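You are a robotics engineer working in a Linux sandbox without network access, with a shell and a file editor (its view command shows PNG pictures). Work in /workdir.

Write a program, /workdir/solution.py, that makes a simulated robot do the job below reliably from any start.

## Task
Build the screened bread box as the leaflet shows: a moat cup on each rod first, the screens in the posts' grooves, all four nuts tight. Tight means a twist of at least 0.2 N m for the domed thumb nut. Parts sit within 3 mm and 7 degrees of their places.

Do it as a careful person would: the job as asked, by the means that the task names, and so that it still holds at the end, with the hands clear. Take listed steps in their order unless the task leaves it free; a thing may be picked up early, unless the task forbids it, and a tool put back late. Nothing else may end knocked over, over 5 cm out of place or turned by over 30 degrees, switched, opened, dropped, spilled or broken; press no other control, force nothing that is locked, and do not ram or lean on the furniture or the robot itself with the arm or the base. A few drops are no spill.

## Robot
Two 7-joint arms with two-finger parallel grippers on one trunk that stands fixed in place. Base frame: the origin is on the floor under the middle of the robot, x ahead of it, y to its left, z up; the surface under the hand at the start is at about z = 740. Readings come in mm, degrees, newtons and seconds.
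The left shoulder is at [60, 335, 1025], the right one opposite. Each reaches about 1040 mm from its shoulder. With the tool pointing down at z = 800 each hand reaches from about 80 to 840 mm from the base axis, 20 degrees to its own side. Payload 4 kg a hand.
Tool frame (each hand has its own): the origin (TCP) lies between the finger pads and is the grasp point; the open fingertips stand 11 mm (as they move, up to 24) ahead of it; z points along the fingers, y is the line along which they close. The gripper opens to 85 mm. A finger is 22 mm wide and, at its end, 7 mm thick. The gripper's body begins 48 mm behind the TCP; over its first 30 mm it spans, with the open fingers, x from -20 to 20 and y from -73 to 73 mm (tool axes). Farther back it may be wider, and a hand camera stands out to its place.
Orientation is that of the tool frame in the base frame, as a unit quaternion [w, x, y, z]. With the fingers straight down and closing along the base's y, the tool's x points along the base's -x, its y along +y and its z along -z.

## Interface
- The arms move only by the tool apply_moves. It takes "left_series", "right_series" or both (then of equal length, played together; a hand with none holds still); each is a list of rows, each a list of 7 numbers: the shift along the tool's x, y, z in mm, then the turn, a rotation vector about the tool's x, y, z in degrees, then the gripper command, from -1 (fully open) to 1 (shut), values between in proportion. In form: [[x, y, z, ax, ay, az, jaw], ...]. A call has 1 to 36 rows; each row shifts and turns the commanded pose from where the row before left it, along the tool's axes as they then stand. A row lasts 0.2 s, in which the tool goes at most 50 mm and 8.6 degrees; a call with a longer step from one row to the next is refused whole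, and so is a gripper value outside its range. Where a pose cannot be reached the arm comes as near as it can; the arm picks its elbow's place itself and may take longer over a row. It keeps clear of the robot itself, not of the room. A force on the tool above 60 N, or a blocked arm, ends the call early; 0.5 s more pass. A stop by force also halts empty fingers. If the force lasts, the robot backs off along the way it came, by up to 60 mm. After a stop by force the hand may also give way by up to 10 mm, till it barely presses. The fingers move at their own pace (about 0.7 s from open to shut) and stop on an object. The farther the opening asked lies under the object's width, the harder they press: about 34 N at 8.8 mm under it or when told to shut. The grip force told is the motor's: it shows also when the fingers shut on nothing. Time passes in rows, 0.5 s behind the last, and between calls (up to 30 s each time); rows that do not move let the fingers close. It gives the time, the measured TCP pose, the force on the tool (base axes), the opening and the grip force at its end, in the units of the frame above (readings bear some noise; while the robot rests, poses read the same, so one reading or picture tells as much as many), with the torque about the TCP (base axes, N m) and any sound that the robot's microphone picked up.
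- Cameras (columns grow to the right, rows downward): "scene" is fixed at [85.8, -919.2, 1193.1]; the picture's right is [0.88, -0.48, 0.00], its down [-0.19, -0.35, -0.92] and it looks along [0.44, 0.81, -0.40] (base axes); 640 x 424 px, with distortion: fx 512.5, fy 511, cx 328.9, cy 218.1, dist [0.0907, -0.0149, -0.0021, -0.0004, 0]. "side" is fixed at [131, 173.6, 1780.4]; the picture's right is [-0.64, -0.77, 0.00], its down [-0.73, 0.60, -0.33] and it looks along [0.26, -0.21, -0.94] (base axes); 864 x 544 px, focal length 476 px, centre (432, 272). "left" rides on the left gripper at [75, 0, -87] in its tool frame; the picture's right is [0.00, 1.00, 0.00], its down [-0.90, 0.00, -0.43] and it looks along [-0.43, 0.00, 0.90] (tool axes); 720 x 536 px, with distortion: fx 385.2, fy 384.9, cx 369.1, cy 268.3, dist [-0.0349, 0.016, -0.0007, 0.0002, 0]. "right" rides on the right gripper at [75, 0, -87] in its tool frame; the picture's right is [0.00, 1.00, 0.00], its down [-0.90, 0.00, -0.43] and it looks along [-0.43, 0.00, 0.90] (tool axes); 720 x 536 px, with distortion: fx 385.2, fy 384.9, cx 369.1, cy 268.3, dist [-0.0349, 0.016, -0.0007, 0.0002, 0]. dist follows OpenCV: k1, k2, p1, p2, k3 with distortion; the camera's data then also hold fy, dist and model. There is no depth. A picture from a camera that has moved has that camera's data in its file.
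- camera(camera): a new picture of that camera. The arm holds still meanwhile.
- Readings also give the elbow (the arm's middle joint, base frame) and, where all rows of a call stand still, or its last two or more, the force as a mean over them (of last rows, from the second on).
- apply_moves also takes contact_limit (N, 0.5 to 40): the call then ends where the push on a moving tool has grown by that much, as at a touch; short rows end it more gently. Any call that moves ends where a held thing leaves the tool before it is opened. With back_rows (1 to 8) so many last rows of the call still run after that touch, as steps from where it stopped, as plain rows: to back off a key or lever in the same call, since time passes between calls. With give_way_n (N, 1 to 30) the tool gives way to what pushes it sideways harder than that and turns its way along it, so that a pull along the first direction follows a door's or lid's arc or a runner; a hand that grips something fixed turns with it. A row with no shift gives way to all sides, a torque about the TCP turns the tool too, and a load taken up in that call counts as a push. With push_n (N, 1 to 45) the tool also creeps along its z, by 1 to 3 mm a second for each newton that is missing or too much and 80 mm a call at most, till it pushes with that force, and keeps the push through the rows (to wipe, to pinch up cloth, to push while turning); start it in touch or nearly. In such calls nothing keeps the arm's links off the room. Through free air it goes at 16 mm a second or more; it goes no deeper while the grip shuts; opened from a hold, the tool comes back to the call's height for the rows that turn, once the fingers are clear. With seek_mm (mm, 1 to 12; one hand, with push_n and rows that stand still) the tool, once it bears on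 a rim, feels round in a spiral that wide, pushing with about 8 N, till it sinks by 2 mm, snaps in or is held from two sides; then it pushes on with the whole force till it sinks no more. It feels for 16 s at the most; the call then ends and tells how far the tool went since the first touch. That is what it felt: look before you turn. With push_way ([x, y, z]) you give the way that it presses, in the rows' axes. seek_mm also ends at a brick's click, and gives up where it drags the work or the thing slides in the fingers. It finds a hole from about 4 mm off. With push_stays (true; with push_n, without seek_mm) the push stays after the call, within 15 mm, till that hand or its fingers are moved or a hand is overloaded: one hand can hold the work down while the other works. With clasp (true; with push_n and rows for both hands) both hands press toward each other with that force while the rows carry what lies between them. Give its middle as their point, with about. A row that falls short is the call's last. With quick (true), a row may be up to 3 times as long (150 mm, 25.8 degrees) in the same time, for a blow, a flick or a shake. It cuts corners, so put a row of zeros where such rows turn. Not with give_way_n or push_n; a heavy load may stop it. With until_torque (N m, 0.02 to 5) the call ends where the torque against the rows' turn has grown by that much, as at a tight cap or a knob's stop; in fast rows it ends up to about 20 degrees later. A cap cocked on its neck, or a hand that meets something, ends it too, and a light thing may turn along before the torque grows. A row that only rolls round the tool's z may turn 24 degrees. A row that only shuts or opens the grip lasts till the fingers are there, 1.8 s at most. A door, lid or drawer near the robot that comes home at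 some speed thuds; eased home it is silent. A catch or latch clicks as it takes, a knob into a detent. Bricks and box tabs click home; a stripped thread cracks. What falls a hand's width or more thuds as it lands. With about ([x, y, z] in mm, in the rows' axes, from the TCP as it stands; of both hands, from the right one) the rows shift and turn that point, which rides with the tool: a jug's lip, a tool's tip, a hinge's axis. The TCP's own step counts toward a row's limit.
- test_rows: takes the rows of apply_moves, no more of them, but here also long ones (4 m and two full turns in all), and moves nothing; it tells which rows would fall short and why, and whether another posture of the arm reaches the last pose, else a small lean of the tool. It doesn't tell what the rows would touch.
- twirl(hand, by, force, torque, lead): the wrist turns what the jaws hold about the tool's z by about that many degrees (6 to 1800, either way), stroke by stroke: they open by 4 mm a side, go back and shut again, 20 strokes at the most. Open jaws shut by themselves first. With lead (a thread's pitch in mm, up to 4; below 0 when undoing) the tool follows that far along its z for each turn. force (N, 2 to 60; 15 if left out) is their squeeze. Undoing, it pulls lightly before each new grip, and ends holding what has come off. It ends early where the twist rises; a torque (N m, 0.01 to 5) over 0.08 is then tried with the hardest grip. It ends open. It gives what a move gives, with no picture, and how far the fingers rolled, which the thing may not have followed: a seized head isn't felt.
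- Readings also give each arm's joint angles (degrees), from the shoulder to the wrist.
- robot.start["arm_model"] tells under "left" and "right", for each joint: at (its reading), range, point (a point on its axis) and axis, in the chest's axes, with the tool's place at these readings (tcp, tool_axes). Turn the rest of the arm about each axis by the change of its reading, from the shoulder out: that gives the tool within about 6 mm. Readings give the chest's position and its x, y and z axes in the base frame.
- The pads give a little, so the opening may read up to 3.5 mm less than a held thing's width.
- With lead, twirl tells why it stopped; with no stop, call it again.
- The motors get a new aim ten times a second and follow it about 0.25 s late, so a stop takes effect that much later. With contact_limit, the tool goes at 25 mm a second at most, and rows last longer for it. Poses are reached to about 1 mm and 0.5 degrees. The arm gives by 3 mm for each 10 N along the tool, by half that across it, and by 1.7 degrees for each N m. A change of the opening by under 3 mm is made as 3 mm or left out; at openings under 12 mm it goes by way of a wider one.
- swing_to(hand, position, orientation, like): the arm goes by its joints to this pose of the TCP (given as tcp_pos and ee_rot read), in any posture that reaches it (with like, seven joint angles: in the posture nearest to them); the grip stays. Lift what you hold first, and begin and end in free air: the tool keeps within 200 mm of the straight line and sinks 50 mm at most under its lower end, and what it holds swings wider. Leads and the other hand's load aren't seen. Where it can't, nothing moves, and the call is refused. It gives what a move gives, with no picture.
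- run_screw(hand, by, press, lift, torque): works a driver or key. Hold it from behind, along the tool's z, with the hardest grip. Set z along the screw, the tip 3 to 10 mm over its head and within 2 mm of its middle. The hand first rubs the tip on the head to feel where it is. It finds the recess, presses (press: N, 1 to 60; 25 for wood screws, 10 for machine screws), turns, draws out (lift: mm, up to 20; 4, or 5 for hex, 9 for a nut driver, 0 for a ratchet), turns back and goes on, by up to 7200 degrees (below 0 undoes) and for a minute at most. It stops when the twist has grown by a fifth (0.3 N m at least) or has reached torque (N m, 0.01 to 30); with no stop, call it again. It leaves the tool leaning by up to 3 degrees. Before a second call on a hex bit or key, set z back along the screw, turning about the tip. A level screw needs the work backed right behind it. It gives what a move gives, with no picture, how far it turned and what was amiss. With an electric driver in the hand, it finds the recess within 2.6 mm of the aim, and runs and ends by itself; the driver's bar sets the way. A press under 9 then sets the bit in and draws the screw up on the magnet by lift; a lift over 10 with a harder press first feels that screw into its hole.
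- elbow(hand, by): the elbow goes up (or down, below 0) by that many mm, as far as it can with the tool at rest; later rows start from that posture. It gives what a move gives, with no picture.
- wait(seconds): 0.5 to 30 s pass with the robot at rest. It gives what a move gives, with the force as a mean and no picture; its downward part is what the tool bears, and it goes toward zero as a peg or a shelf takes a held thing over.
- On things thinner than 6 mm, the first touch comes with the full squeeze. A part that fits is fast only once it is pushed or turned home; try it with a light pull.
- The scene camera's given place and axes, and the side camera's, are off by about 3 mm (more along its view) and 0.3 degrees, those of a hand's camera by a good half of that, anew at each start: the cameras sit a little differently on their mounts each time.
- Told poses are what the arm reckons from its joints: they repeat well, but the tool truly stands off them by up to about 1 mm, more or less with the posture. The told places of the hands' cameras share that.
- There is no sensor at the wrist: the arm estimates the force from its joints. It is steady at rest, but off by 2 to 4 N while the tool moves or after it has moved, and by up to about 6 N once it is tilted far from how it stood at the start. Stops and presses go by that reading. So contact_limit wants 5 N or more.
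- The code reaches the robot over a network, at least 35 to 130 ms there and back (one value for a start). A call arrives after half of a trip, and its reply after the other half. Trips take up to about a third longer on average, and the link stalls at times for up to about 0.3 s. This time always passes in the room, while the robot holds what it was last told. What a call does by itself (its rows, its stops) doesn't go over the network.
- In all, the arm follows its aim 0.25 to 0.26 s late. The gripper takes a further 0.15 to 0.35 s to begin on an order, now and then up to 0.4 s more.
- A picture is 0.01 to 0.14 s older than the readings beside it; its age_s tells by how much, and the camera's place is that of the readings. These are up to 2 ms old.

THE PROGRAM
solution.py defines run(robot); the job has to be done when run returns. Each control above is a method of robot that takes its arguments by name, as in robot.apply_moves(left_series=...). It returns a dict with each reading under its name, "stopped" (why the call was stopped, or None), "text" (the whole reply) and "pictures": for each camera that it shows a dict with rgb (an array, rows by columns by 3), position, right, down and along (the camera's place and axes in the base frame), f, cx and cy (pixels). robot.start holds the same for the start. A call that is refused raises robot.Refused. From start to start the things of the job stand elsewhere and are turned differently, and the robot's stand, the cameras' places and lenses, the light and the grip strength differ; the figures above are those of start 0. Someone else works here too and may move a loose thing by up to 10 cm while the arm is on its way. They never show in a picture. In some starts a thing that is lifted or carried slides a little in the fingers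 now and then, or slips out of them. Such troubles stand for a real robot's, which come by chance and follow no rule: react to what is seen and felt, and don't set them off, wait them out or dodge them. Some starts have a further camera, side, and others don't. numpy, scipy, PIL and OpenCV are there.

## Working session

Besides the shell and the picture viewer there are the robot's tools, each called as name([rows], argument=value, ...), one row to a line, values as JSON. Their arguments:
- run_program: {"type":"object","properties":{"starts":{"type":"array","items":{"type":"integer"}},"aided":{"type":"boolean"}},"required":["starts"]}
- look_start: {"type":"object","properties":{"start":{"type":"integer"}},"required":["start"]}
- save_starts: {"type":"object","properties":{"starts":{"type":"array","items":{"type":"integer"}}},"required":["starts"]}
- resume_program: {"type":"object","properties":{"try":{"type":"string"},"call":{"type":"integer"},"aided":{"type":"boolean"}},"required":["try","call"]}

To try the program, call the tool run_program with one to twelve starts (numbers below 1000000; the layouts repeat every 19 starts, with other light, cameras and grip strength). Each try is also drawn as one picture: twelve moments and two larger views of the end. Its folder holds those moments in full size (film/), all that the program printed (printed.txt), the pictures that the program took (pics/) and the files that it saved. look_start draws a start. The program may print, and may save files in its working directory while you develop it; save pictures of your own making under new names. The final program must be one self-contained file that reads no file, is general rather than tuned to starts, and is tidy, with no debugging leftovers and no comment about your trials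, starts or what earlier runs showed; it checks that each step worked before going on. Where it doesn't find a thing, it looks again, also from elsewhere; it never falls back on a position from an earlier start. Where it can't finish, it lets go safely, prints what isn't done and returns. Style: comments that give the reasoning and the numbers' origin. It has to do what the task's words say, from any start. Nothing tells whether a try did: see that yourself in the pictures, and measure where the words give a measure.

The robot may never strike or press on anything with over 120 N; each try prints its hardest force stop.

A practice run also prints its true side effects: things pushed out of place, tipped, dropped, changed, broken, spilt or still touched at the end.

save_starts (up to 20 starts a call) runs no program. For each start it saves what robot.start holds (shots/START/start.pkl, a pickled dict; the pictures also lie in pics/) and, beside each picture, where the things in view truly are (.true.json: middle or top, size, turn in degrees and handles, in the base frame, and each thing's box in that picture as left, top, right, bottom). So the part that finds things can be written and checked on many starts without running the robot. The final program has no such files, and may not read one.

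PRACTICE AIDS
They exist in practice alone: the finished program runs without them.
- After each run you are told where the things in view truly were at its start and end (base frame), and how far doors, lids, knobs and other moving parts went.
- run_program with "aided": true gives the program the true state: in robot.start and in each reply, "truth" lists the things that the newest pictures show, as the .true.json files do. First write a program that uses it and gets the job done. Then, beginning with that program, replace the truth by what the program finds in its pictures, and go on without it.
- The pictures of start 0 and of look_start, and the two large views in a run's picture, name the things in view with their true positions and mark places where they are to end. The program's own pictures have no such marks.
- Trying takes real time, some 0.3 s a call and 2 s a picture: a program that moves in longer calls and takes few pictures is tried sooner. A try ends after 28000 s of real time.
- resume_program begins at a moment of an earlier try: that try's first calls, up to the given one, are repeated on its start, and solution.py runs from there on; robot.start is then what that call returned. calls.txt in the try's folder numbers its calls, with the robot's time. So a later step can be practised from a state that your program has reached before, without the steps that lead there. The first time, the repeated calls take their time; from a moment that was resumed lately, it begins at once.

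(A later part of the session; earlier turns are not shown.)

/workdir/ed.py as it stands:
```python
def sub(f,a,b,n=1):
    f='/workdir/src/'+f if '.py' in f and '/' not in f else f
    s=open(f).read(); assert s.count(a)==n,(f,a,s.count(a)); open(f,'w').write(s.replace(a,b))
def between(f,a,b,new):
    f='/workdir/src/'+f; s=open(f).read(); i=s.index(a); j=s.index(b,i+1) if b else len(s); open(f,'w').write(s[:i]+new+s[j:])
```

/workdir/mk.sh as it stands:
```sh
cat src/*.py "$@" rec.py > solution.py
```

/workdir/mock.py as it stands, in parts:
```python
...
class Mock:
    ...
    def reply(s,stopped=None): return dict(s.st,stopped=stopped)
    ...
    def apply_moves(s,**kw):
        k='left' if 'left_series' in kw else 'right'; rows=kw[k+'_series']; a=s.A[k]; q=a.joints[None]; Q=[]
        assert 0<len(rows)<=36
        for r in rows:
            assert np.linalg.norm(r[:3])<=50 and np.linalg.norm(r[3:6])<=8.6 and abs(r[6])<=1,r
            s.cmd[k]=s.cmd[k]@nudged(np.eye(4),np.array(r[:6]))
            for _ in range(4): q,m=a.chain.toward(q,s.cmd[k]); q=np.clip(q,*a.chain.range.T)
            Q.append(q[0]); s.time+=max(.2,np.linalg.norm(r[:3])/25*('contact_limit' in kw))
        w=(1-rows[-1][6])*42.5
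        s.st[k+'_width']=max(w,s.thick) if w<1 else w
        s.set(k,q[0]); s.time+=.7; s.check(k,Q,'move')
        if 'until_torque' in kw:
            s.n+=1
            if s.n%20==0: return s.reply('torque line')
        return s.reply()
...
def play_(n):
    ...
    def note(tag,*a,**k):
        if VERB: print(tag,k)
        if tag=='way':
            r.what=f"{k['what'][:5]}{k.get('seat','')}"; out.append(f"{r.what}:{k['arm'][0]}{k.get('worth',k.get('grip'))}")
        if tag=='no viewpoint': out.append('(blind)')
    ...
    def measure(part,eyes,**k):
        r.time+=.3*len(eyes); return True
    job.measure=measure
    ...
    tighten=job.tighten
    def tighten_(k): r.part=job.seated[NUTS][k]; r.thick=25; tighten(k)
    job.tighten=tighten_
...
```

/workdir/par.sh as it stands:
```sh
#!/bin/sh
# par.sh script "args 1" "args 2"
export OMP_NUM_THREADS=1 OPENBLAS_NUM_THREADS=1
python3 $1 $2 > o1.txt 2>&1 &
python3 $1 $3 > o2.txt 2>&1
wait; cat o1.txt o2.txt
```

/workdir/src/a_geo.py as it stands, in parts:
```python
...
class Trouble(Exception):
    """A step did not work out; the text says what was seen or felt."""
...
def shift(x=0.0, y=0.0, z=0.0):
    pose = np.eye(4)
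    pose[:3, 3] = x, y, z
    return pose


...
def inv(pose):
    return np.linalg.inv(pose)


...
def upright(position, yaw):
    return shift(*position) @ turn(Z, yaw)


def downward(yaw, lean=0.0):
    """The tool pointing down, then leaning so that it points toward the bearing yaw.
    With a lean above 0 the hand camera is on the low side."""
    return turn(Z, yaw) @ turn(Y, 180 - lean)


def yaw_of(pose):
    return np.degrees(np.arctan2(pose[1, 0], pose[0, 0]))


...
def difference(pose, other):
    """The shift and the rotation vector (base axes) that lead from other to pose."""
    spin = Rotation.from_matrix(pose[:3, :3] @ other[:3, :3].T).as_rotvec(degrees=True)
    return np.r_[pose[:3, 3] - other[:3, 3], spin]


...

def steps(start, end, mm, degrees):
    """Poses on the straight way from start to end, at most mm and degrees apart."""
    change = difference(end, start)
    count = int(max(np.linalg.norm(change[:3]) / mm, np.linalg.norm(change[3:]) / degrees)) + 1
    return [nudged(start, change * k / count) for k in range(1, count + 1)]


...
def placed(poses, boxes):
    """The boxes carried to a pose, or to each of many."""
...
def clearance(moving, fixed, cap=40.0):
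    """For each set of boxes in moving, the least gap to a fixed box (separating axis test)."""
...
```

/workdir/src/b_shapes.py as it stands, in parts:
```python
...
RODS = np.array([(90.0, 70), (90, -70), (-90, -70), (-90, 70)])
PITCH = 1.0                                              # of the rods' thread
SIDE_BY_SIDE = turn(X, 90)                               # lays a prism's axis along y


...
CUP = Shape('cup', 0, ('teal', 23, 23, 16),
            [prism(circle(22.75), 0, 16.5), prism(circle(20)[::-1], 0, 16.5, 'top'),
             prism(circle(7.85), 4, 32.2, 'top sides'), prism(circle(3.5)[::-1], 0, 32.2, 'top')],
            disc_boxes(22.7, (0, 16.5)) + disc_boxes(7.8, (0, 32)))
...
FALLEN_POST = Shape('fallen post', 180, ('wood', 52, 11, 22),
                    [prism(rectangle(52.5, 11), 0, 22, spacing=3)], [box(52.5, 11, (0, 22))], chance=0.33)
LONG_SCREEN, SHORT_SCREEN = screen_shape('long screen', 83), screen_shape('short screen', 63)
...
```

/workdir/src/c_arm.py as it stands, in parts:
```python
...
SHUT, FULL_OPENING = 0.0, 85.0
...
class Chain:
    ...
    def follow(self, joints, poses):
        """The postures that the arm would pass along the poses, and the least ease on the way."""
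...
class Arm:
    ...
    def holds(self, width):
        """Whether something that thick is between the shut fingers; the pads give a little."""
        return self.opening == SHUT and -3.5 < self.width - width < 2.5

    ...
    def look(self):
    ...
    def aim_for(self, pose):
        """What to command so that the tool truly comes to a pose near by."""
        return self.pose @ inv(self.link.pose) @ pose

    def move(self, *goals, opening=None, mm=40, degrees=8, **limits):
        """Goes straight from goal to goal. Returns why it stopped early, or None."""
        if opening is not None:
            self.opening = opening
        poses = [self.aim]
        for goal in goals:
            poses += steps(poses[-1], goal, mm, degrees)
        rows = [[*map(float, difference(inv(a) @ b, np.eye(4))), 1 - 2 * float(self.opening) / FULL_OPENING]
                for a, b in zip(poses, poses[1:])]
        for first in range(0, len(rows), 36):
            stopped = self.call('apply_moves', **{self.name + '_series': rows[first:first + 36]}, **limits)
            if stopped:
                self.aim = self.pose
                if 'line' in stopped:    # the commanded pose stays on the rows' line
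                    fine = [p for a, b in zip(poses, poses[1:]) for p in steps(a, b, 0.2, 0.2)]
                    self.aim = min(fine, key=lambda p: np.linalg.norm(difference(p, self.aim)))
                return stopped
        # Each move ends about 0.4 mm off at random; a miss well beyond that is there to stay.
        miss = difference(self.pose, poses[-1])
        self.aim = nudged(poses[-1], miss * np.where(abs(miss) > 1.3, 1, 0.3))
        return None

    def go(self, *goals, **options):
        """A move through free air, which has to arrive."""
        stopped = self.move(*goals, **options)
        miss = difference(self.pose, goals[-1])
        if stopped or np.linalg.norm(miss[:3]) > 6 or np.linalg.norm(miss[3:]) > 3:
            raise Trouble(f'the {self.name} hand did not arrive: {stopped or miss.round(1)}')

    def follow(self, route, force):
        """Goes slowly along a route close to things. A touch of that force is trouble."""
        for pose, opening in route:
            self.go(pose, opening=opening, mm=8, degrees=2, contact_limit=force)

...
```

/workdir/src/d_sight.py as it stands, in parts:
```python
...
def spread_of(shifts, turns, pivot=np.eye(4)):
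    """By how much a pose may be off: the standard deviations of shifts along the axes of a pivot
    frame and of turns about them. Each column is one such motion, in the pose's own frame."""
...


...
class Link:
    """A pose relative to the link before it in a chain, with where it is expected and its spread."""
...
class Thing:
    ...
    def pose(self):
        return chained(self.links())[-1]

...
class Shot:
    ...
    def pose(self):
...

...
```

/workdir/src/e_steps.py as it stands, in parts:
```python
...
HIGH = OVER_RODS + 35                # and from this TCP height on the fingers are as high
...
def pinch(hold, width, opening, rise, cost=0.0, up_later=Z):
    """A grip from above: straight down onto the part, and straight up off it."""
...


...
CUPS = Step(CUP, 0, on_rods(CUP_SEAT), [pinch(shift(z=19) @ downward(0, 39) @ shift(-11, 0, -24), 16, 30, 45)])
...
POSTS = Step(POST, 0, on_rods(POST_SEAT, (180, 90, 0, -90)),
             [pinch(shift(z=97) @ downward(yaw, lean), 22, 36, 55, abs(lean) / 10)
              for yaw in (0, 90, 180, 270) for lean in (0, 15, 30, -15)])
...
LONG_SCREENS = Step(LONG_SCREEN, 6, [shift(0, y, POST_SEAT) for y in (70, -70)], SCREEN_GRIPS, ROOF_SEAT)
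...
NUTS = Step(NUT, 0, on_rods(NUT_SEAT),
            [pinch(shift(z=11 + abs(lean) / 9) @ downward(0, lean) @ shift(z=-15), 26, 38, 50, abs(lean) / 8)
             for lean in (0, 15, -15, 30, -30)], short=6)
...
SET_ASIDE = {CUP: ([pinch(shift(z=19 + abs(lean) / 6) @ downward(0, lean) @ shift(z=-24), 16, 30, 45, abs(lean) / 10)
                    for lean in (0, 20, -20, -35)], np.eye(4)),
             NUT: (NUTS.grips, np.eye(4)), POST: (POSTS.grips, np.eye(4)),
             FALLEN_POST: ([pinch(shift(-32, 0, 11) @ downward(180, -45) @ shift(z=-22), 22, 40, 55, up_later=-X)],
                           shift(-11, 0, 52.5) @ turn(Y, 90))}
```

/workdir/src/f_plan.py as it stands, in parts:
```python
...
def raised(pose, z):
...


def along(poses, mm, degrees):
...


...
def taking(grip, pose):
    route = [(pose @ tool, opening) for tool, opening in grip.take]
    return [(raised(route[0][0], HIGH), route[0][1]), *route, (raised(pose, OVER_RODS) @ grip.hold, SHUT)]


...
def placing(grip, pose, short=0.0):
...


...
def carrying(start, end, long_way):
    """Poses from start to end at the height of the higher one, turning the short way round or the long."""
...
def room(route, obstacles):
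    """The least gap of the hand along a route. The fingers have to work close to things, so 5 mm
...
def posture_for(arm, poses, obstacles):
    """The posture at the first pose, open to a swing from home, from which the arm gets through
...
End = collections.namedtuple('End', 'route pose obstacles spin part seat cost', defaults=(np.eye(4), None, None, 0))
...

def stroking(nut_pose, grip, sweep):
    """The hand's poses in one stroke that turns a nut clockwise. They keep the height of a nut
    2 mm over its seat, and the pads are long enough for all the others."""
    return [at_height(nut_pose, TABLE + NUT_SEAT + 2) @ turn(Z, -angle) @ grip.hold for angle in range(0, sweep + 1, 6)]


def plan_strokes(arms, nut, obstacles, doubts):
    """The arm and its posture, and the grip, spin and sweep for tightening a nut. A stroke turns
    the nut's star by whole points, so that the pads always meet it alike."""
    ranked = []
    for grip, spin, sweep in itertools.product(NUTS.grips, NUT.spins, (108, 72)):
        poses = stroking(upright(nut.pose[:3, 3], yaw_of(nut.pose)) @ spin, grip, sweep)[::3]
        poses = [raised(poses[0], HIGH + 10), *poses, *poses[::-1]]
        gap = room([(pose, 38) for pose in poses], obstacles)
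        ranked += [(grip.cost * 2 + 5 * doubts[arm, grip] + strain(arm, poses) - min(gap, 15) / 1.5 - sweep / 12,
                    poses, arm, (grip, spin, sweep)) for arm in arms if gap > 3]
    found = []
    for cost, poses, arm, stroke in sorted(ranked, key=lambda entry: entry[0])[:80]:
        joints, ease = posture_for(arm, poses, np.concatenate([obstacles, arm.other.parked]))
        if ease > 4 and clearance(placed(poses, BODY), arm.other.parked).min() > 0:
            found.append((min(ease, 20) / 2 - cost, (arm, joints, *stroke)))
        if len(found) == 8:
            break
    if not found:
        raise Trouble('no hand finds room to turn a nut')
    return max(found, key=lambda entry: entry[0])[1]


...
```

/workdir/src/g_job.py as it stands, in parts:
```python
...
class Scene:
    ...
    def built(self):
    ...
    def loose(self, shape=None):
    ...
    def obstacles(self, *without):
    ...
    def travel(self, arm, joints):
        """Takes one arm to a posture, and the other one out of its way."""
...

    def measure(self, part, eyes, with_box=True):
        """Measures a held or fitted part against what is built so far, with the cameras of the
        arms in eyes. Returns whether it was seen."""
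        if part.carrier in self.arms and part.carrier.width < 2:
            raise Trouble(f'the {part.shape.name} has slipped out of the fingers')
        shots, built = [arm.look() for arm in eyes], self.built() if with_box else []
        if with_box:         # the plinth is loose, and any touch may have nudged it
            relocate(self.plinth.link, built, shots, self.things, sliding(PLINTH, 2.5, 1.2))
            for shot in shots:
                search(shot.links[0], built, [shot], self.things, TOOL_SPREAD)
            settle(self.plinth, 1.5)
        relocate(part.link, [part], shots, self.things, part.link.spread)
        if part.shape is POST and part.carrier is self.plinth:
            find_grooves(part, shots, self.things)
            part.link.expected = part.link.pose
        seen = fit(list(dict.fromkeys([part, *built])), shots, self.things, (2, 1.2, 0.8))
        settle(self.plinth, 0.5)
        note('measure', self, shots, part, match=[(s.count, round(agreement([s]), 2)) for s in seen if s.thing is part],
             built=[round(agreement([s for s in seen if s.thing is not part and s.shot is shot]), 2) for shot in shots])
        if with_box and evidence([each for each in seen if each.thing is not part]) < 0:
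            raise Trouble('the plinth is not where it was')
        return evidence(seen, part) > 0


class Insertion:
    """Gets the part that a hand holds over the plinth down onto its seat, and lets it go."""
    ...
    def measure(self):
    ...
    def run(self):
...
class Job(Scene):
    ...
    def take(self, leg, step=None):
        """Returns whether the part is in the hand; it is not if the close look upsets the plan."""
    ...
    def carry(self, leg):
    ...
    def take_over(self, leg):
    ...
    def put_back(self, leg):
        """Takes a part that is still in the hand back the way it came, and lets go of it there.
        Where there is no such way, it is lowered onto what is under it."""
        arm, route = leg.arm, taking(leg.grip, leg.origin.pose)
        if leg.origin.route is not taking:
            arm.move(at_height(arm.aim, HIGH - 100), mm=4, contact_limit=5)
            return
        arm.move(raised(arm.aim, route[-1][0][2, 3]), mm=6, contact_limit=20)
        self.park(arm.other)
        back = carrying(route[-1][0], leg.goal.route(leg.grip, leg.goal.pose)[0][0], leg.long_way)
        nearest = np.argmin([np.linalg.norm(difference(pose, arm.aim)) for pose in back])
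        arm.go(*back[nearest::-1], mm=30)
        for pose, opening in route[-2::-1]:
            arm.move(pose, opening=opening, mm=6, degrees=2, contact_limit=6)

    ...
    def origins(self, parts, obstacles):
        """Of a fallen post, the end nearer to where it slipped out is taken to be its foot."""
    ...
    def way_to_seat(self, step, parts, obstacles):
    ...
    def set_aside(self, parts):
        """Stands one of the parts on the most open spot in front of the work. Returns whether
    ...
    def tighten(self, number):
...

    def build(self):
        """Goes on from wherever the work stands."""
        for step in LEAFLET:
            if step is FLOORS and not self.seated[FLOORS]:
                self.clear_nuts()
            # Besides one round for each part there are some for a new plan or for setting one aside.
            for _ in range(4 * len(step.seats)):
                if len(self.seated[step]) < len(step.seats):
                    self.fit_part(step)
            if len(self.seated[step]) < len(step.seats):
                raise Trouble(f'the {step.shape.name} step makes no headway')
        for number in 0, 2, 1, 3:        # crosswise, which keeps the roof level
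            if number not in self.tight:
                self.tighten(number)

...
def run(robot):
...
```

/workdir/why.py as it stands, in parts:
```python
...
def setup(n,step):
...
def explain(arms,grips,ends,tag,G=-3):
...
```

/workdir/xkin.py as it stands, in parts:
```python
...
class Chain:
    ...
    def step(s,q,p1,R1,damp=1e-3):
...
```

```bash
cd /workdir; grep -n "skew" src/e_steps.py | head -3; GR="slice(3,5)" G=-20 python why.py LONG_SCREENS 12 | cut -c1-140; python - <<'EOF'
from why import *
job=setup(18,CUPS); part=[p for p in job.loose(CUP) if abs(p.pose[1,3]+377)<5]
import io,contextlib
b=io.StringIO()
with contextlib.redirect_stdout(b): explain(job.arms,SET_ASIDE[CUP][0],job.origins(part,job.obstacles),'take',1)
L=[l for l in b.getvalue().splitlines() if any(w.startswith('e') and '/' in w and 'inf' not in w and float(w.split('/')[1])>0 for w in l.split())]
print(len(L)); print('\n'.join(l[:120] for l in L[:14]))
EOF
```

```text
24:def at_edge(edge, side, skew, height, tilt, gap, depth):
27:    of skew. edge is a frame on the lower edge whose x points into the board."""
28:    pad = edge @ shift(z=height) @ turn(Y, tilt) @ turn(Z, skew)
layout 12 [660.72  -1.17] -90
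   take g0 [542. 262.] yaw97 dir-82 cam[ 0.1 -0.8] gap 0 l:s5 e46/45 p40 - [576. 267. 798.]
   take g0 [542. 262.] yaw-83 dir97 cam[-0.1  0.8] gap 0 l:s10 e26/26 p40 r:s14 e24/24 p40 [576. 267. 798.]
   take g0 [576. 267.] yaw97 dir-82 cam[ 0.1 -0.8] gap 0 l:s4 e46/46 p40 - [542. 262. 798.]
   take g0 [576. 267.] yaw-83 dir97 cam[-0.1  0.8] gap 0 l:s9 e24/24 p40 r:s19 e-9/-inf p40 [542. 262. 798.]
   take g1 [542. 262.] yaw97 dir-82 cam[ 0.1 -0.7] gap 0 l:s3 e46/46 p40 - [576. 267. 798.]
   take g1 [542. 262.] yaw-83 dir97 cam[-0.1  0.7] gap 0 l:s10 e25/25 p40 r:s7 e41/39 p40 [576. 267. 798.]
   take g1 [576. 267.] yaw97 dir-82 cam[ 0.1 -0.7] gap 0 l:s2 e52/52 p40 - [542. 262. 798.]
   take g1 [576. 267.] yaw-83 dir97 cam[-0.1  0.7] gap 0 l:s10 e23/23 p40 r:s12 e28/28 p40 [542. 262. 798.]
   place g0 [731.  -1.] yaw-90 dir90 cam[0.  0.8] gap 16 - r:s13 e-99/-inf p40 
   place g0 [731.  -1.] yaw90 dir-90 cam[ 0.  -0.8] gap 16 l:s13 e-99/-inf p40 - 
   place g0 [591.  -1.] yaw-90 dir90 cam[0.  0.8] gap 16 l:s37 e-99/-inf p40 r:s0 e50/50 p40 
   place g0 [591.  -1.] yaw90 dir-90 cam[ 0.  -0.8] gap 16 l:s0 e50/50 p40 r:s36 e-99/-inf p40 
   place g1 [731.  -1.] yaw-90 dir90 cam[0.  0.7] gap 9 - r:s10 e19/19 p40 
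   place g1 [731.  -1.] yaw90 dir-90 cam[ 0.  -0.7] gap 9 l:s10 e18/18 p40 - 
   place g1 [591.  -1.] yaw-90 dir90 cam[0.  0.7] gap 9 - r:s0 e59/52 p40 
   place g1 [591.  -1.] yaw90 dir-90 cam[ 0.  -0.7] gap 9 l:s0 e59/52 p40 - 
9
   take g0 [ 288. -377.] yaw15 dir-7 cam[-1.  -0.3] gap 12 l:s38 e-99/-inf p22 r:s29 e1/1 p40 
   take g0 [ 288. -377.] yaw90 dir-7 cam[ 0. -1.] gap 3 l:s38 e-99/-inf p16 r:s29 e1/1 p40 [ 348. -406.  793.]
   take g0 [ 288. -377.] yaw105 dir-7 cam[ 0.3 -1. ] gap 15 l:s38 e-99/-inf p10 r:s29 e1/1 p40 
   take g0 [ 288. -377.] yaw120 dir-7 cam[ 0.5 -0.9] gap 10 l:s38 e-99/-inf p10 r:s29 e1/1 p40 
   take g0 [ 288. -377.] yaw-165 dir-7 cam[1.  0.3] gap 12 l:s38 e-99/-inf p13 r:s29 e1/1 p40 
   take g0 [ 288. -377.] yaw-90 dir-7 cam[-0.  1.] gap 3 l:s38 e-99/-inf p23 r:s29 e1/1 p40 [ 348. -406.  793.]
   take g0 [ 288. -377.] yaw-75 dir-7 cam[-0.3  1. ] gap 15 l:s38 e-99/-inf p22 r:s29 e1/1 p40 
   take g0 [ 288. -377.] yaw-60 dir-7 cam[-0.5  0.9] gap 10 l:s38 e-99/-inf p21 r:s29 e1/1 p40 
   take g3 [ 288. -377.] yaw-120 dir60 cam[0.4 0.7] gap 8 - r:s30 e3/3 p40 
```

```bash
cd /workdir; python - <<'EOF'
from ed import *
between('e_steps.py','# A hand that leans steeply','LONG_SCREENS =','''# A hand that leans steeply takes a screen higher and beyond its middle, so as to clear the next
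# screen in the rack and then the nearer rod.
SCREEN_GRIPS = [pinch(shift(beyond, 0, height) @ downward(0, lean), 6, 20, 50, abs(lean) / 6)
                for lean, beyond, height in ((0, 0, 104), (20, 0, 104), (-20, 0, 104), (-45, -15, 111))]
''')
between('g_job.py','    def fit_part(','    def tighten(','''    def make_way(self, parts):
        """Sets aside one of some parts that no hand can bring to its seat, or else a neighbour."""
        others = [thing for thing in self.loose() if thing not in parts]
        others.sort(key=lambda thing: np.linalg.norm(thing.pose[:3, 3] - parts[0].pose[:3, 3]) - thing.shape.height)
        if not any(self.set_aside(each) for each in [parts] + [[thing] for thing in others[:3]]):
            raise Trouble(f'there is no way for a {parts[0].shape.name} to its seat')

    def fit_part(self, step):
        """A part that is on the plinth but not known to sit right comes first, a fallen one last."""
        doubtful = [part for part in self.built() if part.shape is step.shape and part not in self.seated[step].values()]
        parts = doubtful or self.loose(step.shape) or step is POSTS and self.loose(FALLEN_POST)
        if not parts:
            raise Trouble(f'no {step.shape.name} is to be seen')
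        legs = parts[0].shape is step.shape and self.way_to_seat(step, parts, self.obstacles)
        if not legs:
            self.make_way(parts)
        elif self.take(legs[0], step):
            self.carry(legs[0])
            for leg in legs[1:]:
                self.take_over(leg)
                self.carry(leg)
            Insertion(self, step, legs[-1]).run()

''')
EOF
G=-6 python why.py FLOORS 12 | grep -v "^   take.*dir9\|r:s[0-9]* e-99/-inf p40 $" | cut -c1-130 | head -30
```

```text
layout 12 [660.72  -1.17] -90
   take g0 [716. 251.] yaw-92 dir-92 cam[ 1. -0.] gap 6 l:s21 e-99/-inf p40 - 
   take g1 [716. 251.] yaw-92 dir-92 cam[ 1. -0.] gap 6 l:s25 e-99/-inf p40 - 
   take g2 [716. 251.] yaw-92 dir-92 cam[ 1. -0.] gap 6 l:s17 e-24/-inf p40 - 
   take g4 [716. 251.] yaw-92 dir-77 cam[1.  0.2] gap 7 l:s0 e33/30 p40 - 
   take g5 [716. 251.] yaw-92 dir-92 cam[-1.  0.] gap 6 l:s21 e-99/-inf p40 - 
   take g6 [716. 251.] yaw-92 dir-92 cam[-1.  0.] gap 6 l:s25 e-99/-inf p40 - 
   take g7 [716. 251.] yaw-92 dir-92 cam[-1.  0.] gap 6 l:s17 e-24/-inf p40 - 
   take g9 [716. 251.] yaw-92 dir-77 cam[-1.  -0.2] gap 7 l:s0 e27/27 p40 - 
   place g0 [661.  -1.] yaw-90 dir-90 cam[1. 0.] gap 6 l:s0 e39/38 p40 - 
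   place g1 [661.  -1.] yaw-90 dir-90 cam[1. 0.] gap 6 l:s0 e36/34 p40 - 
   place g3 [661.  -1.] yaw-90 dir-105 cam[ 1.  -0.3] gap 6 l:s16 e-6/-inf p40 - 
   place g4 [661.  -1.] yaw90 dir105 cam[-1.  -0.3] gap -5 - r:s16 e-7/-inf p40 [ 697. -249.  773.]
   place g6 [661.  -1.] yaw-90 dir-90 cam[-1. -0.] gap -1 l:s0 e22/22 p40 - [576. 267. 798.]
   place g8 [661.  -1.] yaw-90 dir-105 cam[-1.   0.3] gap 6 l:s16 e-6/-inf p40 - 
   place g9 [661.  -1.] yaw90 dir105 cam[1.  0.3] gap -5 - r:s16 e-7/-inf p40 [ 697. -249.  773.]
   place g10 [661.  -1.] yaw-90 dir0 cam[-0.  1.] gap 7 l:s5 e26/-inf p40 r:s5 e25/-inf p40 
   place g11 [661.  -1.] yaw-90 dir0 cam[-0.  1.] gap 12 l:s8 e21/-inf p40 r:s2 e31/-inf p40 
   place g12 [661.  -1.] yaw-90 dir0 cam[-0.  1.] gap 7 l:s3 e32/31 p40 r:s9 e20/-inf p40 
   place g13 [661.  -1.] yaw-90 dir-15 cam[0.3 1. ] gap 15 l:s19 e9/-inf p40 r:s6 e44/-inf p40 
   place g14 [661.  -1.] yaw-90 dir15 cam[-0.3  1. ] gap 11 l:s6 e26/-inf p40 r:s19 e9/-inf p40 
   place g15 [661.  -1.] yaw-90 dir0 cam[ 0. -1.] gap 7 l:s5 e26/-inf p40 r:s5 e26/-inf p40 
   place g16 [661.  -1.] yaw-90 dir0 cam[ 0. -1.] gap 12 l:s8 e21/-inf p40 r:s2 e31/30 p40 
   place g17 [661.  -1.] yaw-90 dir0 cam[ 0. -1.] gap 7 l:s3 e31/-inf p40 r:s9 e20/-inf p40 
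   place g18 [661.  -1.] yaw-90 dir-15 cam[-0.3 -1. ] gap 15 l:s19 e9/-inf p40 r:s6 e26/-inf p40 
   place g19 [661.  -1.] yaw-90 dir15 cam[ 0.3 -1. ] gap 11 l:s6 e44/-inf p40 r:s19 e9/-inf p40 
```

```bash
cd /workdir; python - <<'EOF'
from ed import *
between('g_job.py','    def tighten(','    def build(','''    def screw_down(self, arm, poses):
        """Turns the nut between the fingers stroke by stroke, with the hardest grip. The arm's
        reading of the twist is off by up to 0.25 N m now and then, so one stop says little and
        it takes three in a row. Weak fingers slip on a tight nut without any stop."""
        turns = stops = 0
        while stops < 3 and turns < NUTS.short / PITCH + 3:
            arm.grip(SHUT)
            if not arm.holds(NUTS.grips[0].width):
                raise Trouble(f'the fingers shut to {arm.width} mm on the nut')
            stopped = arm.move(*poses[1:], until_torque=1.5 * TIGHT)
            stops, reached = (stops + 1) * bool(stopped), nearest(poses, arm.aim)
            turns += reached * STROKE_ROW / 360
            arm.grip(36)
            note('stroke', turns=round(turns, 1), stops=stops, w=arm.width)
            arm.go(*poses[reached::-1])

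    def tighten(self, number):
        nut, seat = self.seated[NUTS][number], NUTS.seats[number]
        arm, joints, grip, spin, sweep = plan_strokes(self.arms, nut, self.obstacles(nut), self.doubts)
        note('way', what='strokes', arm=arm.name, seat=number, grip=NUTS.grips.index(grip), sweep=sweep)
        self.doubts[arm, grip] += 0.01

        def stroke():
            return [arm.aim_for(pose) for pose in stroking(upright(nut.pose[:3, 3], yaw_of(nut.pose)) @ spin, grip, sweep)]

        self.travel(arm, joints)
        arm.go(shift(z=45) @ stroke()[0], opening=38)
        if not self.measure(nut, [arm]):
            raise Trouble('a nut is not to be seen on its rod')
        poses = stroke()
        arm.follow([(poses[0], 38)], 10)
        # From now on the nut is looked for at any turn, and at any height on its thread.
        nut.link = Link(shift(z=1.5) @ seat, spread_of((0.5, 0.5, 2.5), (0.5, 0.5, 10)))
        self.screw_down(arm, poses)
        # The views from the two ends of a stroke together tell its height.
        arm.go(*poses[1:])
        first = arm.look()
        arm.go(*poses[-2::-1])
        seen = self.measure(nut, [arm], earlier=[first])
        arm.go(raised(arm.aim, HIGH))
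        gap = (nut.link.pose - seat)[2, 3]
        note('nut', gap=round(gap, 2), seen=seen)
        if not seen or gap > 1.5:
            raise Trouble('a nut is not down on the roof')
        nut.link = Link(nut.link.pose, spread_of(0.7, 1))
        self.tight.add(number)

''')
sub('g_job.py',"        self.doubts[arm, grip] += 0.01\n","")
sub('g_job.py','''    def measure(self, part, eyes, with_box=True):
        """Measures a held or fitted part against what is built so far, with the cameras of the
        arms in eyes. Returns whether it was seen."""''','''    def measure(self, part, eyes, with_box=True, earlier=()):
        """Measures a held or fitted part against what is built so far, with the cameras of the
        arms in eyes and any earlier shots. Returns whether it was seen."""''')
sub('g_job.py',"shots, built = [arm.look() for arm in eyes], self.built() if with_box else []","shots, built = [*earlier, *(arm.look() for arm in eyes)], self.built() if with_box else []")
sub('g_job.py','''        nearest = np.argmin([np.linalg.norm(difference(pose, arm.aim)) for pose in back])
        arm.go(*back[nearest::-1], mm=30)''','''        arm.go(*back[nearest(back, arm.aim)::-1], mm=30)''')
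sub('a_geo.py','''def steps(start''','''def nearest(poses, pose):
    """The index of the nearest of some poses; a degree counts as a mm."""
    return int(np.argmin([np.linalg.norm(difference(each, pose)) for each in poses]))


def steps(start''')
sub('c_arm.py',"self.aim = min(fine, key=lambda p: np.linalg.norm(difference(p, self.aim)))","self.aim = fine[nearest(fine, self.aim)]")
sub('f_plan.py',"@ grip.hold for angle in range(0, sweep + 1, 6)]","@ grip.hold\n            for angle in np.arange(0, sweep + 1, STROKE_ROW)]")
sub('f_plan.py',"grip, sweep)[::3]","grip, sweep)[::5]")
sub('f_plan.py',"def stroking(","STROKE_ROW = 7.2     # degrees; a row may turn by 8.6\n\n\ndef stroking(")
sub('b_shapes.py',"PITCH = 1.0                                              # of the rods' thread\n","PITCH = 1.0                                              # of the rods' thread\nTIGHT = 0.2                                              # N m, as the task says\n")
sub('./mock.py',"            if s.n%20==0: return s.reply('torque line')","            if s.n%20>16: return s.reply('torque')")
sub('./mock.py',"def tighten_(k): r.part=job.seated[NUTS][k]; r.thick=25; tighten(k)","def tighten_(k): r.part=job.seated[NUTS][k]; r.thick=25; r.n=0; tighten(k)")
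sub('./mock.py',"        r.time+=.3*len(eyes); return True","        if 'earlier' in k: part.link.pose=shift(z=-1.5)@part.link.pose\n        r.time+=.3*len(eyes); return True")
EOF
sh par.sh mock.py "12 18 0 1 2 3 4 5 6" "14 7 8 9 10 11 15 16 17" | sed 's/strok[0-9]:[lr][0-9]//g'
```

```text
12 t=2054 cpu=81 floorNone:l-8 over:r-30 postNone:r-4 nutNone:r-4 nutNone:l1 nutNone:r-2 nutNone:r-8 nutNone:r-1 nutNone:r-1 nutNone:r-1 !!the long screen step makes no headway [542. 262.] roof0:r-16     [over r swing gap4 arm40 ease15]
18 t=1964 cpu=63 postNone:r-20 floorNone:l-15 over:r5 over:l-7 roof0:r-27    
0 t=1894 cpu=51 floor0:l-11 roof0:r-23    
1 t=1938 cpu=52 cupNone:l-20 floor0:l-8 roof0:r-19    
2 t=1905 cpu=47 floor0:l-13 roof0:r-16    
3 t=1879 cpu=48 floor0:l-5 roof0:r-22    
4 t=2000 cpu=72 floorNone:l-9 over:r0 over:l-2 roofNone:r-11 over:l-6    
5 t=1930 cpu=44 cupNone:l-11 floor0:l-11 roof0:r-20    
6 t=1905 cpu=45 floor0:l-9 roof0:r-19    
14 t=1964 cpu=61 cupNone:r-22 floorNone:l-13 over:r-4 roofNone:r-35 over:l-8    
7 t=1891 cpu=72 floorNone:l-13 over:r-1 over:l1 roofNone:r-13 over:l-7     [short0 l swing gap40 arm8 ease15]
8 t=1844 cpu=47 floor0:l-6 roof0:r-19    
9 t=1912 cpu=49 floor0:l-8 roof0:r-20    
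10 t=1967 cpu=65 floorNone:l-12 over:r-1 over:l-6 roofNone:r-13 over:l-9    
11 t=1967 cpu=53 cupNone:l-13 nutNone:r-3 floor0:l-15 roof0:r-16    
15 t=1930 cpu=49 floor0:l-27 roof0:r-20    
16 t=2020 cpu=69 cupNone:r-17 floorNone:l-6 over:r-1 over:l2 roofNone:r-14 over:l-7    
17 t=1919 cpu=45 floor0:l-11 roof0:r-13    
```

```bash
cd /workdir; GR="slice(3,4)" G=-20 python why.py LONG_SCREENS 12 | cut -c1-140
```

```text
layout 12 [660.72  -1.17] -90
   take g0 [542. 262.] yaw97 dir-82 cam[ 0.1 -0.7] gap 2 l:s4 e46/46 p40 - [576. 267. 798.]
   take g0 [542. 262.] yaw-83 dir97 cam[-0.1  0.7] gap 2 l:s11 e24/24 p40 r:s7 e42/40 p40 [576. 267. 798.]
   take g0 [576. 267.] yaw97 dir-82 cam[ 0.1 -0.7] gap 2 l:s3 e51/51 p40 - [542. 262. 798.]
   take g0 [576. 267.] yaw-83 dir97 cam[-0.1  0.7] gap 2 l:s10 e21/21 p40 r:s12 e28/28 p40 [542. 262. 798.]
   place g0 [731.  -1.] yaw-90 dir90 cam[0.  0.7] gap 9 - r:s10 e18/18 p40 
   place g0 [731.  -1.] yaw90 dir-90 cam[ 0.  -0.7] gap 9 l:s10 e17/17 p40 - 
   place g0 [591.  -1.] yaw-90 dir90 cam[0.  0.7] gap 9 - r:s0 e59/52 p40 
   place g0 [591.  -1.] yaw90 dir-90 cam[ 0.  -0.7] gap 9 l:s0 e59/52 p40 - 
```

```bash
cd /workdir; python - <<'EOF'
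from ed import *
sub('e_steps.py',"downward(0, lean), 6, 20, 50, abs(lean) / 6)","downward(0, lean), 6, 20 - abs(lean) / 9, 50, abs(lean) / 6)")
between('g_job.py','    def make_way(','    def fit_part(','''    def make_way(self, step, parts):
        """Sets aside one of some parts that no hand can bring to its seat, or else a neighbour
        that is in the way."""
        if self.set_aside(parts):
            return
        near = [thing for thing in self.loose() if thing not in parts and thing.shape in SET_ASIDE]
        near.sort(key=lambda thing: np.linalg.norm(thing.pose[:3, 3] - parts[0].pose[:3, 3]) - thing.shape.height)
        helps = parts[0].shape is not step.shape \\
            or self.way_to_seat(step, parts, lambda *without: self.obstacles(*without, *near[:3]))
        if not (helps and any(self.set_aside([thing]) for thing in near[:3])):
            raise Trouble(f'there is no way for a {parts[0].shape.name} to its seat')

''')
sub('g_job.py',"self.make_way(parts)","self.make_way(step, parts)")
EOF
sh par.sh mock.py "12" "18" | sed 's/strok[0-9]:[lr][0-9]//g'; sh mk.sh; python -c "import solution"
```

```text
12 t=1825 cpu=58 floorNone:l-8 over:r-30 postNone:r-4 !!there is no way for a long screen to its seat [542. 262.] roof0:r-16     [over r swing gap4 arm40 ease15]
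18 t=1964 cpu=63 postNone:r-20 floorNone:l-15 over:r5 over:l-7 roof0:r-27    
```

```bash
cd /workdir; python - <<'EOF'
from why import *
job=setup(12,LONG_SCREENS); step=LONG_SCREENS
P=job.loose(LONG_SCREEN); p=[q for q in P if q.pose[0,3]>560][0]; p.carrier=job.plinth
k=int(np.argmin([(job.plinth.pose@s)[0,3] for s in step.seats])); p.link=Link(step.seats[k],np.eye(6)); job.seated[step][k]=p
parts=job.loose(LONG_SCREEN); ob=job.obstacles(*parts); grip=step.grips[3]
goals=[End(placing,job.plinth.pose@step.seats[1-k]@s,ob) for s in LONG_SCREEN.spins]
explain(job.arms,[grip],job.origins(parts,job.obstacles),'take',-20); explain(job.arms,[grip],goals,'place',-20)
arm=job.arms[0]
for o in job.origins(parts,job.obstacles):
  for g in goals:
    take=[p for p,_ in taking(grip,o.pose)]; place=[p for p,_ in placing(grip,g.pose)]
    carry=carrying(take[-1],place[0],False)
    gaps=clearance(placed(along(carry,30,10)@inv(grip.hold),LONG_SCREEN.boxes),ob)
    print(round(yaw_of(o.pose)),round(yaw_of(g.pose)),room([(p,6) for p in carry],ob),gaps.min(),gaps[[0,-1]],posture_for(arm,take+carry+place,np.concatenate([ob,arm.other.parked]))[1])
print(job.fixtures['stands'][:,0,0]-job.fixtures['stands'][:,4,0])
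EOF
```

```text
   take g0 [542. 262.] yaw97 dir-82 cam[ 0.1 -0.7] gap 2 l:s4 e46/46 p40 - [508. 257. 798.]
   take g0 [542. 262.] yaw-83 dir97 cam[-0.1  0.7] gap 2 l:s11 e24/24 p40 r:s7 e42/40 p40 [508. 257. 798.]
   place g0 [731.  -1.] yaw-90 dir90 cam[0.  0.7] gap 9 - r:s10 e18/18 p40 
   place g0 [731.  -1.] yaw90 dir-90 cam[ 0.  -0.7] gap 9 l:s10 e17/17 p40 - 
97 -90 20 19.577691336490204 [40.   19.88] -inf
97 90 20 19.64054860145238 [40.   19.88] 17.107023356715402
-83 -90 20 19.63904517341966 [40.   19.88] -inf
-83 90 20 19.57806293462403 [40.   19.88] -inf
[845.72 845.72 835.72 830.72 883.22 880.72 880.72 880.72]
```

```bash
cd /workdir; python - <<'EOF'
from ed import *
sub('e_steps.py',"(-45, -15, 111)","(-45, -15, 112.5)")
sub('e_steps.py',"6, 20 - abs(lean) / 9, 50, abs(lean) / 6)","6, 20, 50, abs(lean) / 6)")
EOF
python mock.py 12 | sed 's/strok[0-9]:[lr][0-9]//g'; sh mk.sh; python -c "import solution"
```

```text
12 t=1885 cpu=60 floorNone:l-8 over:r-30 postNone:r-4 roof0:r-16     [over r swing gap4 arm40 ease15]
```

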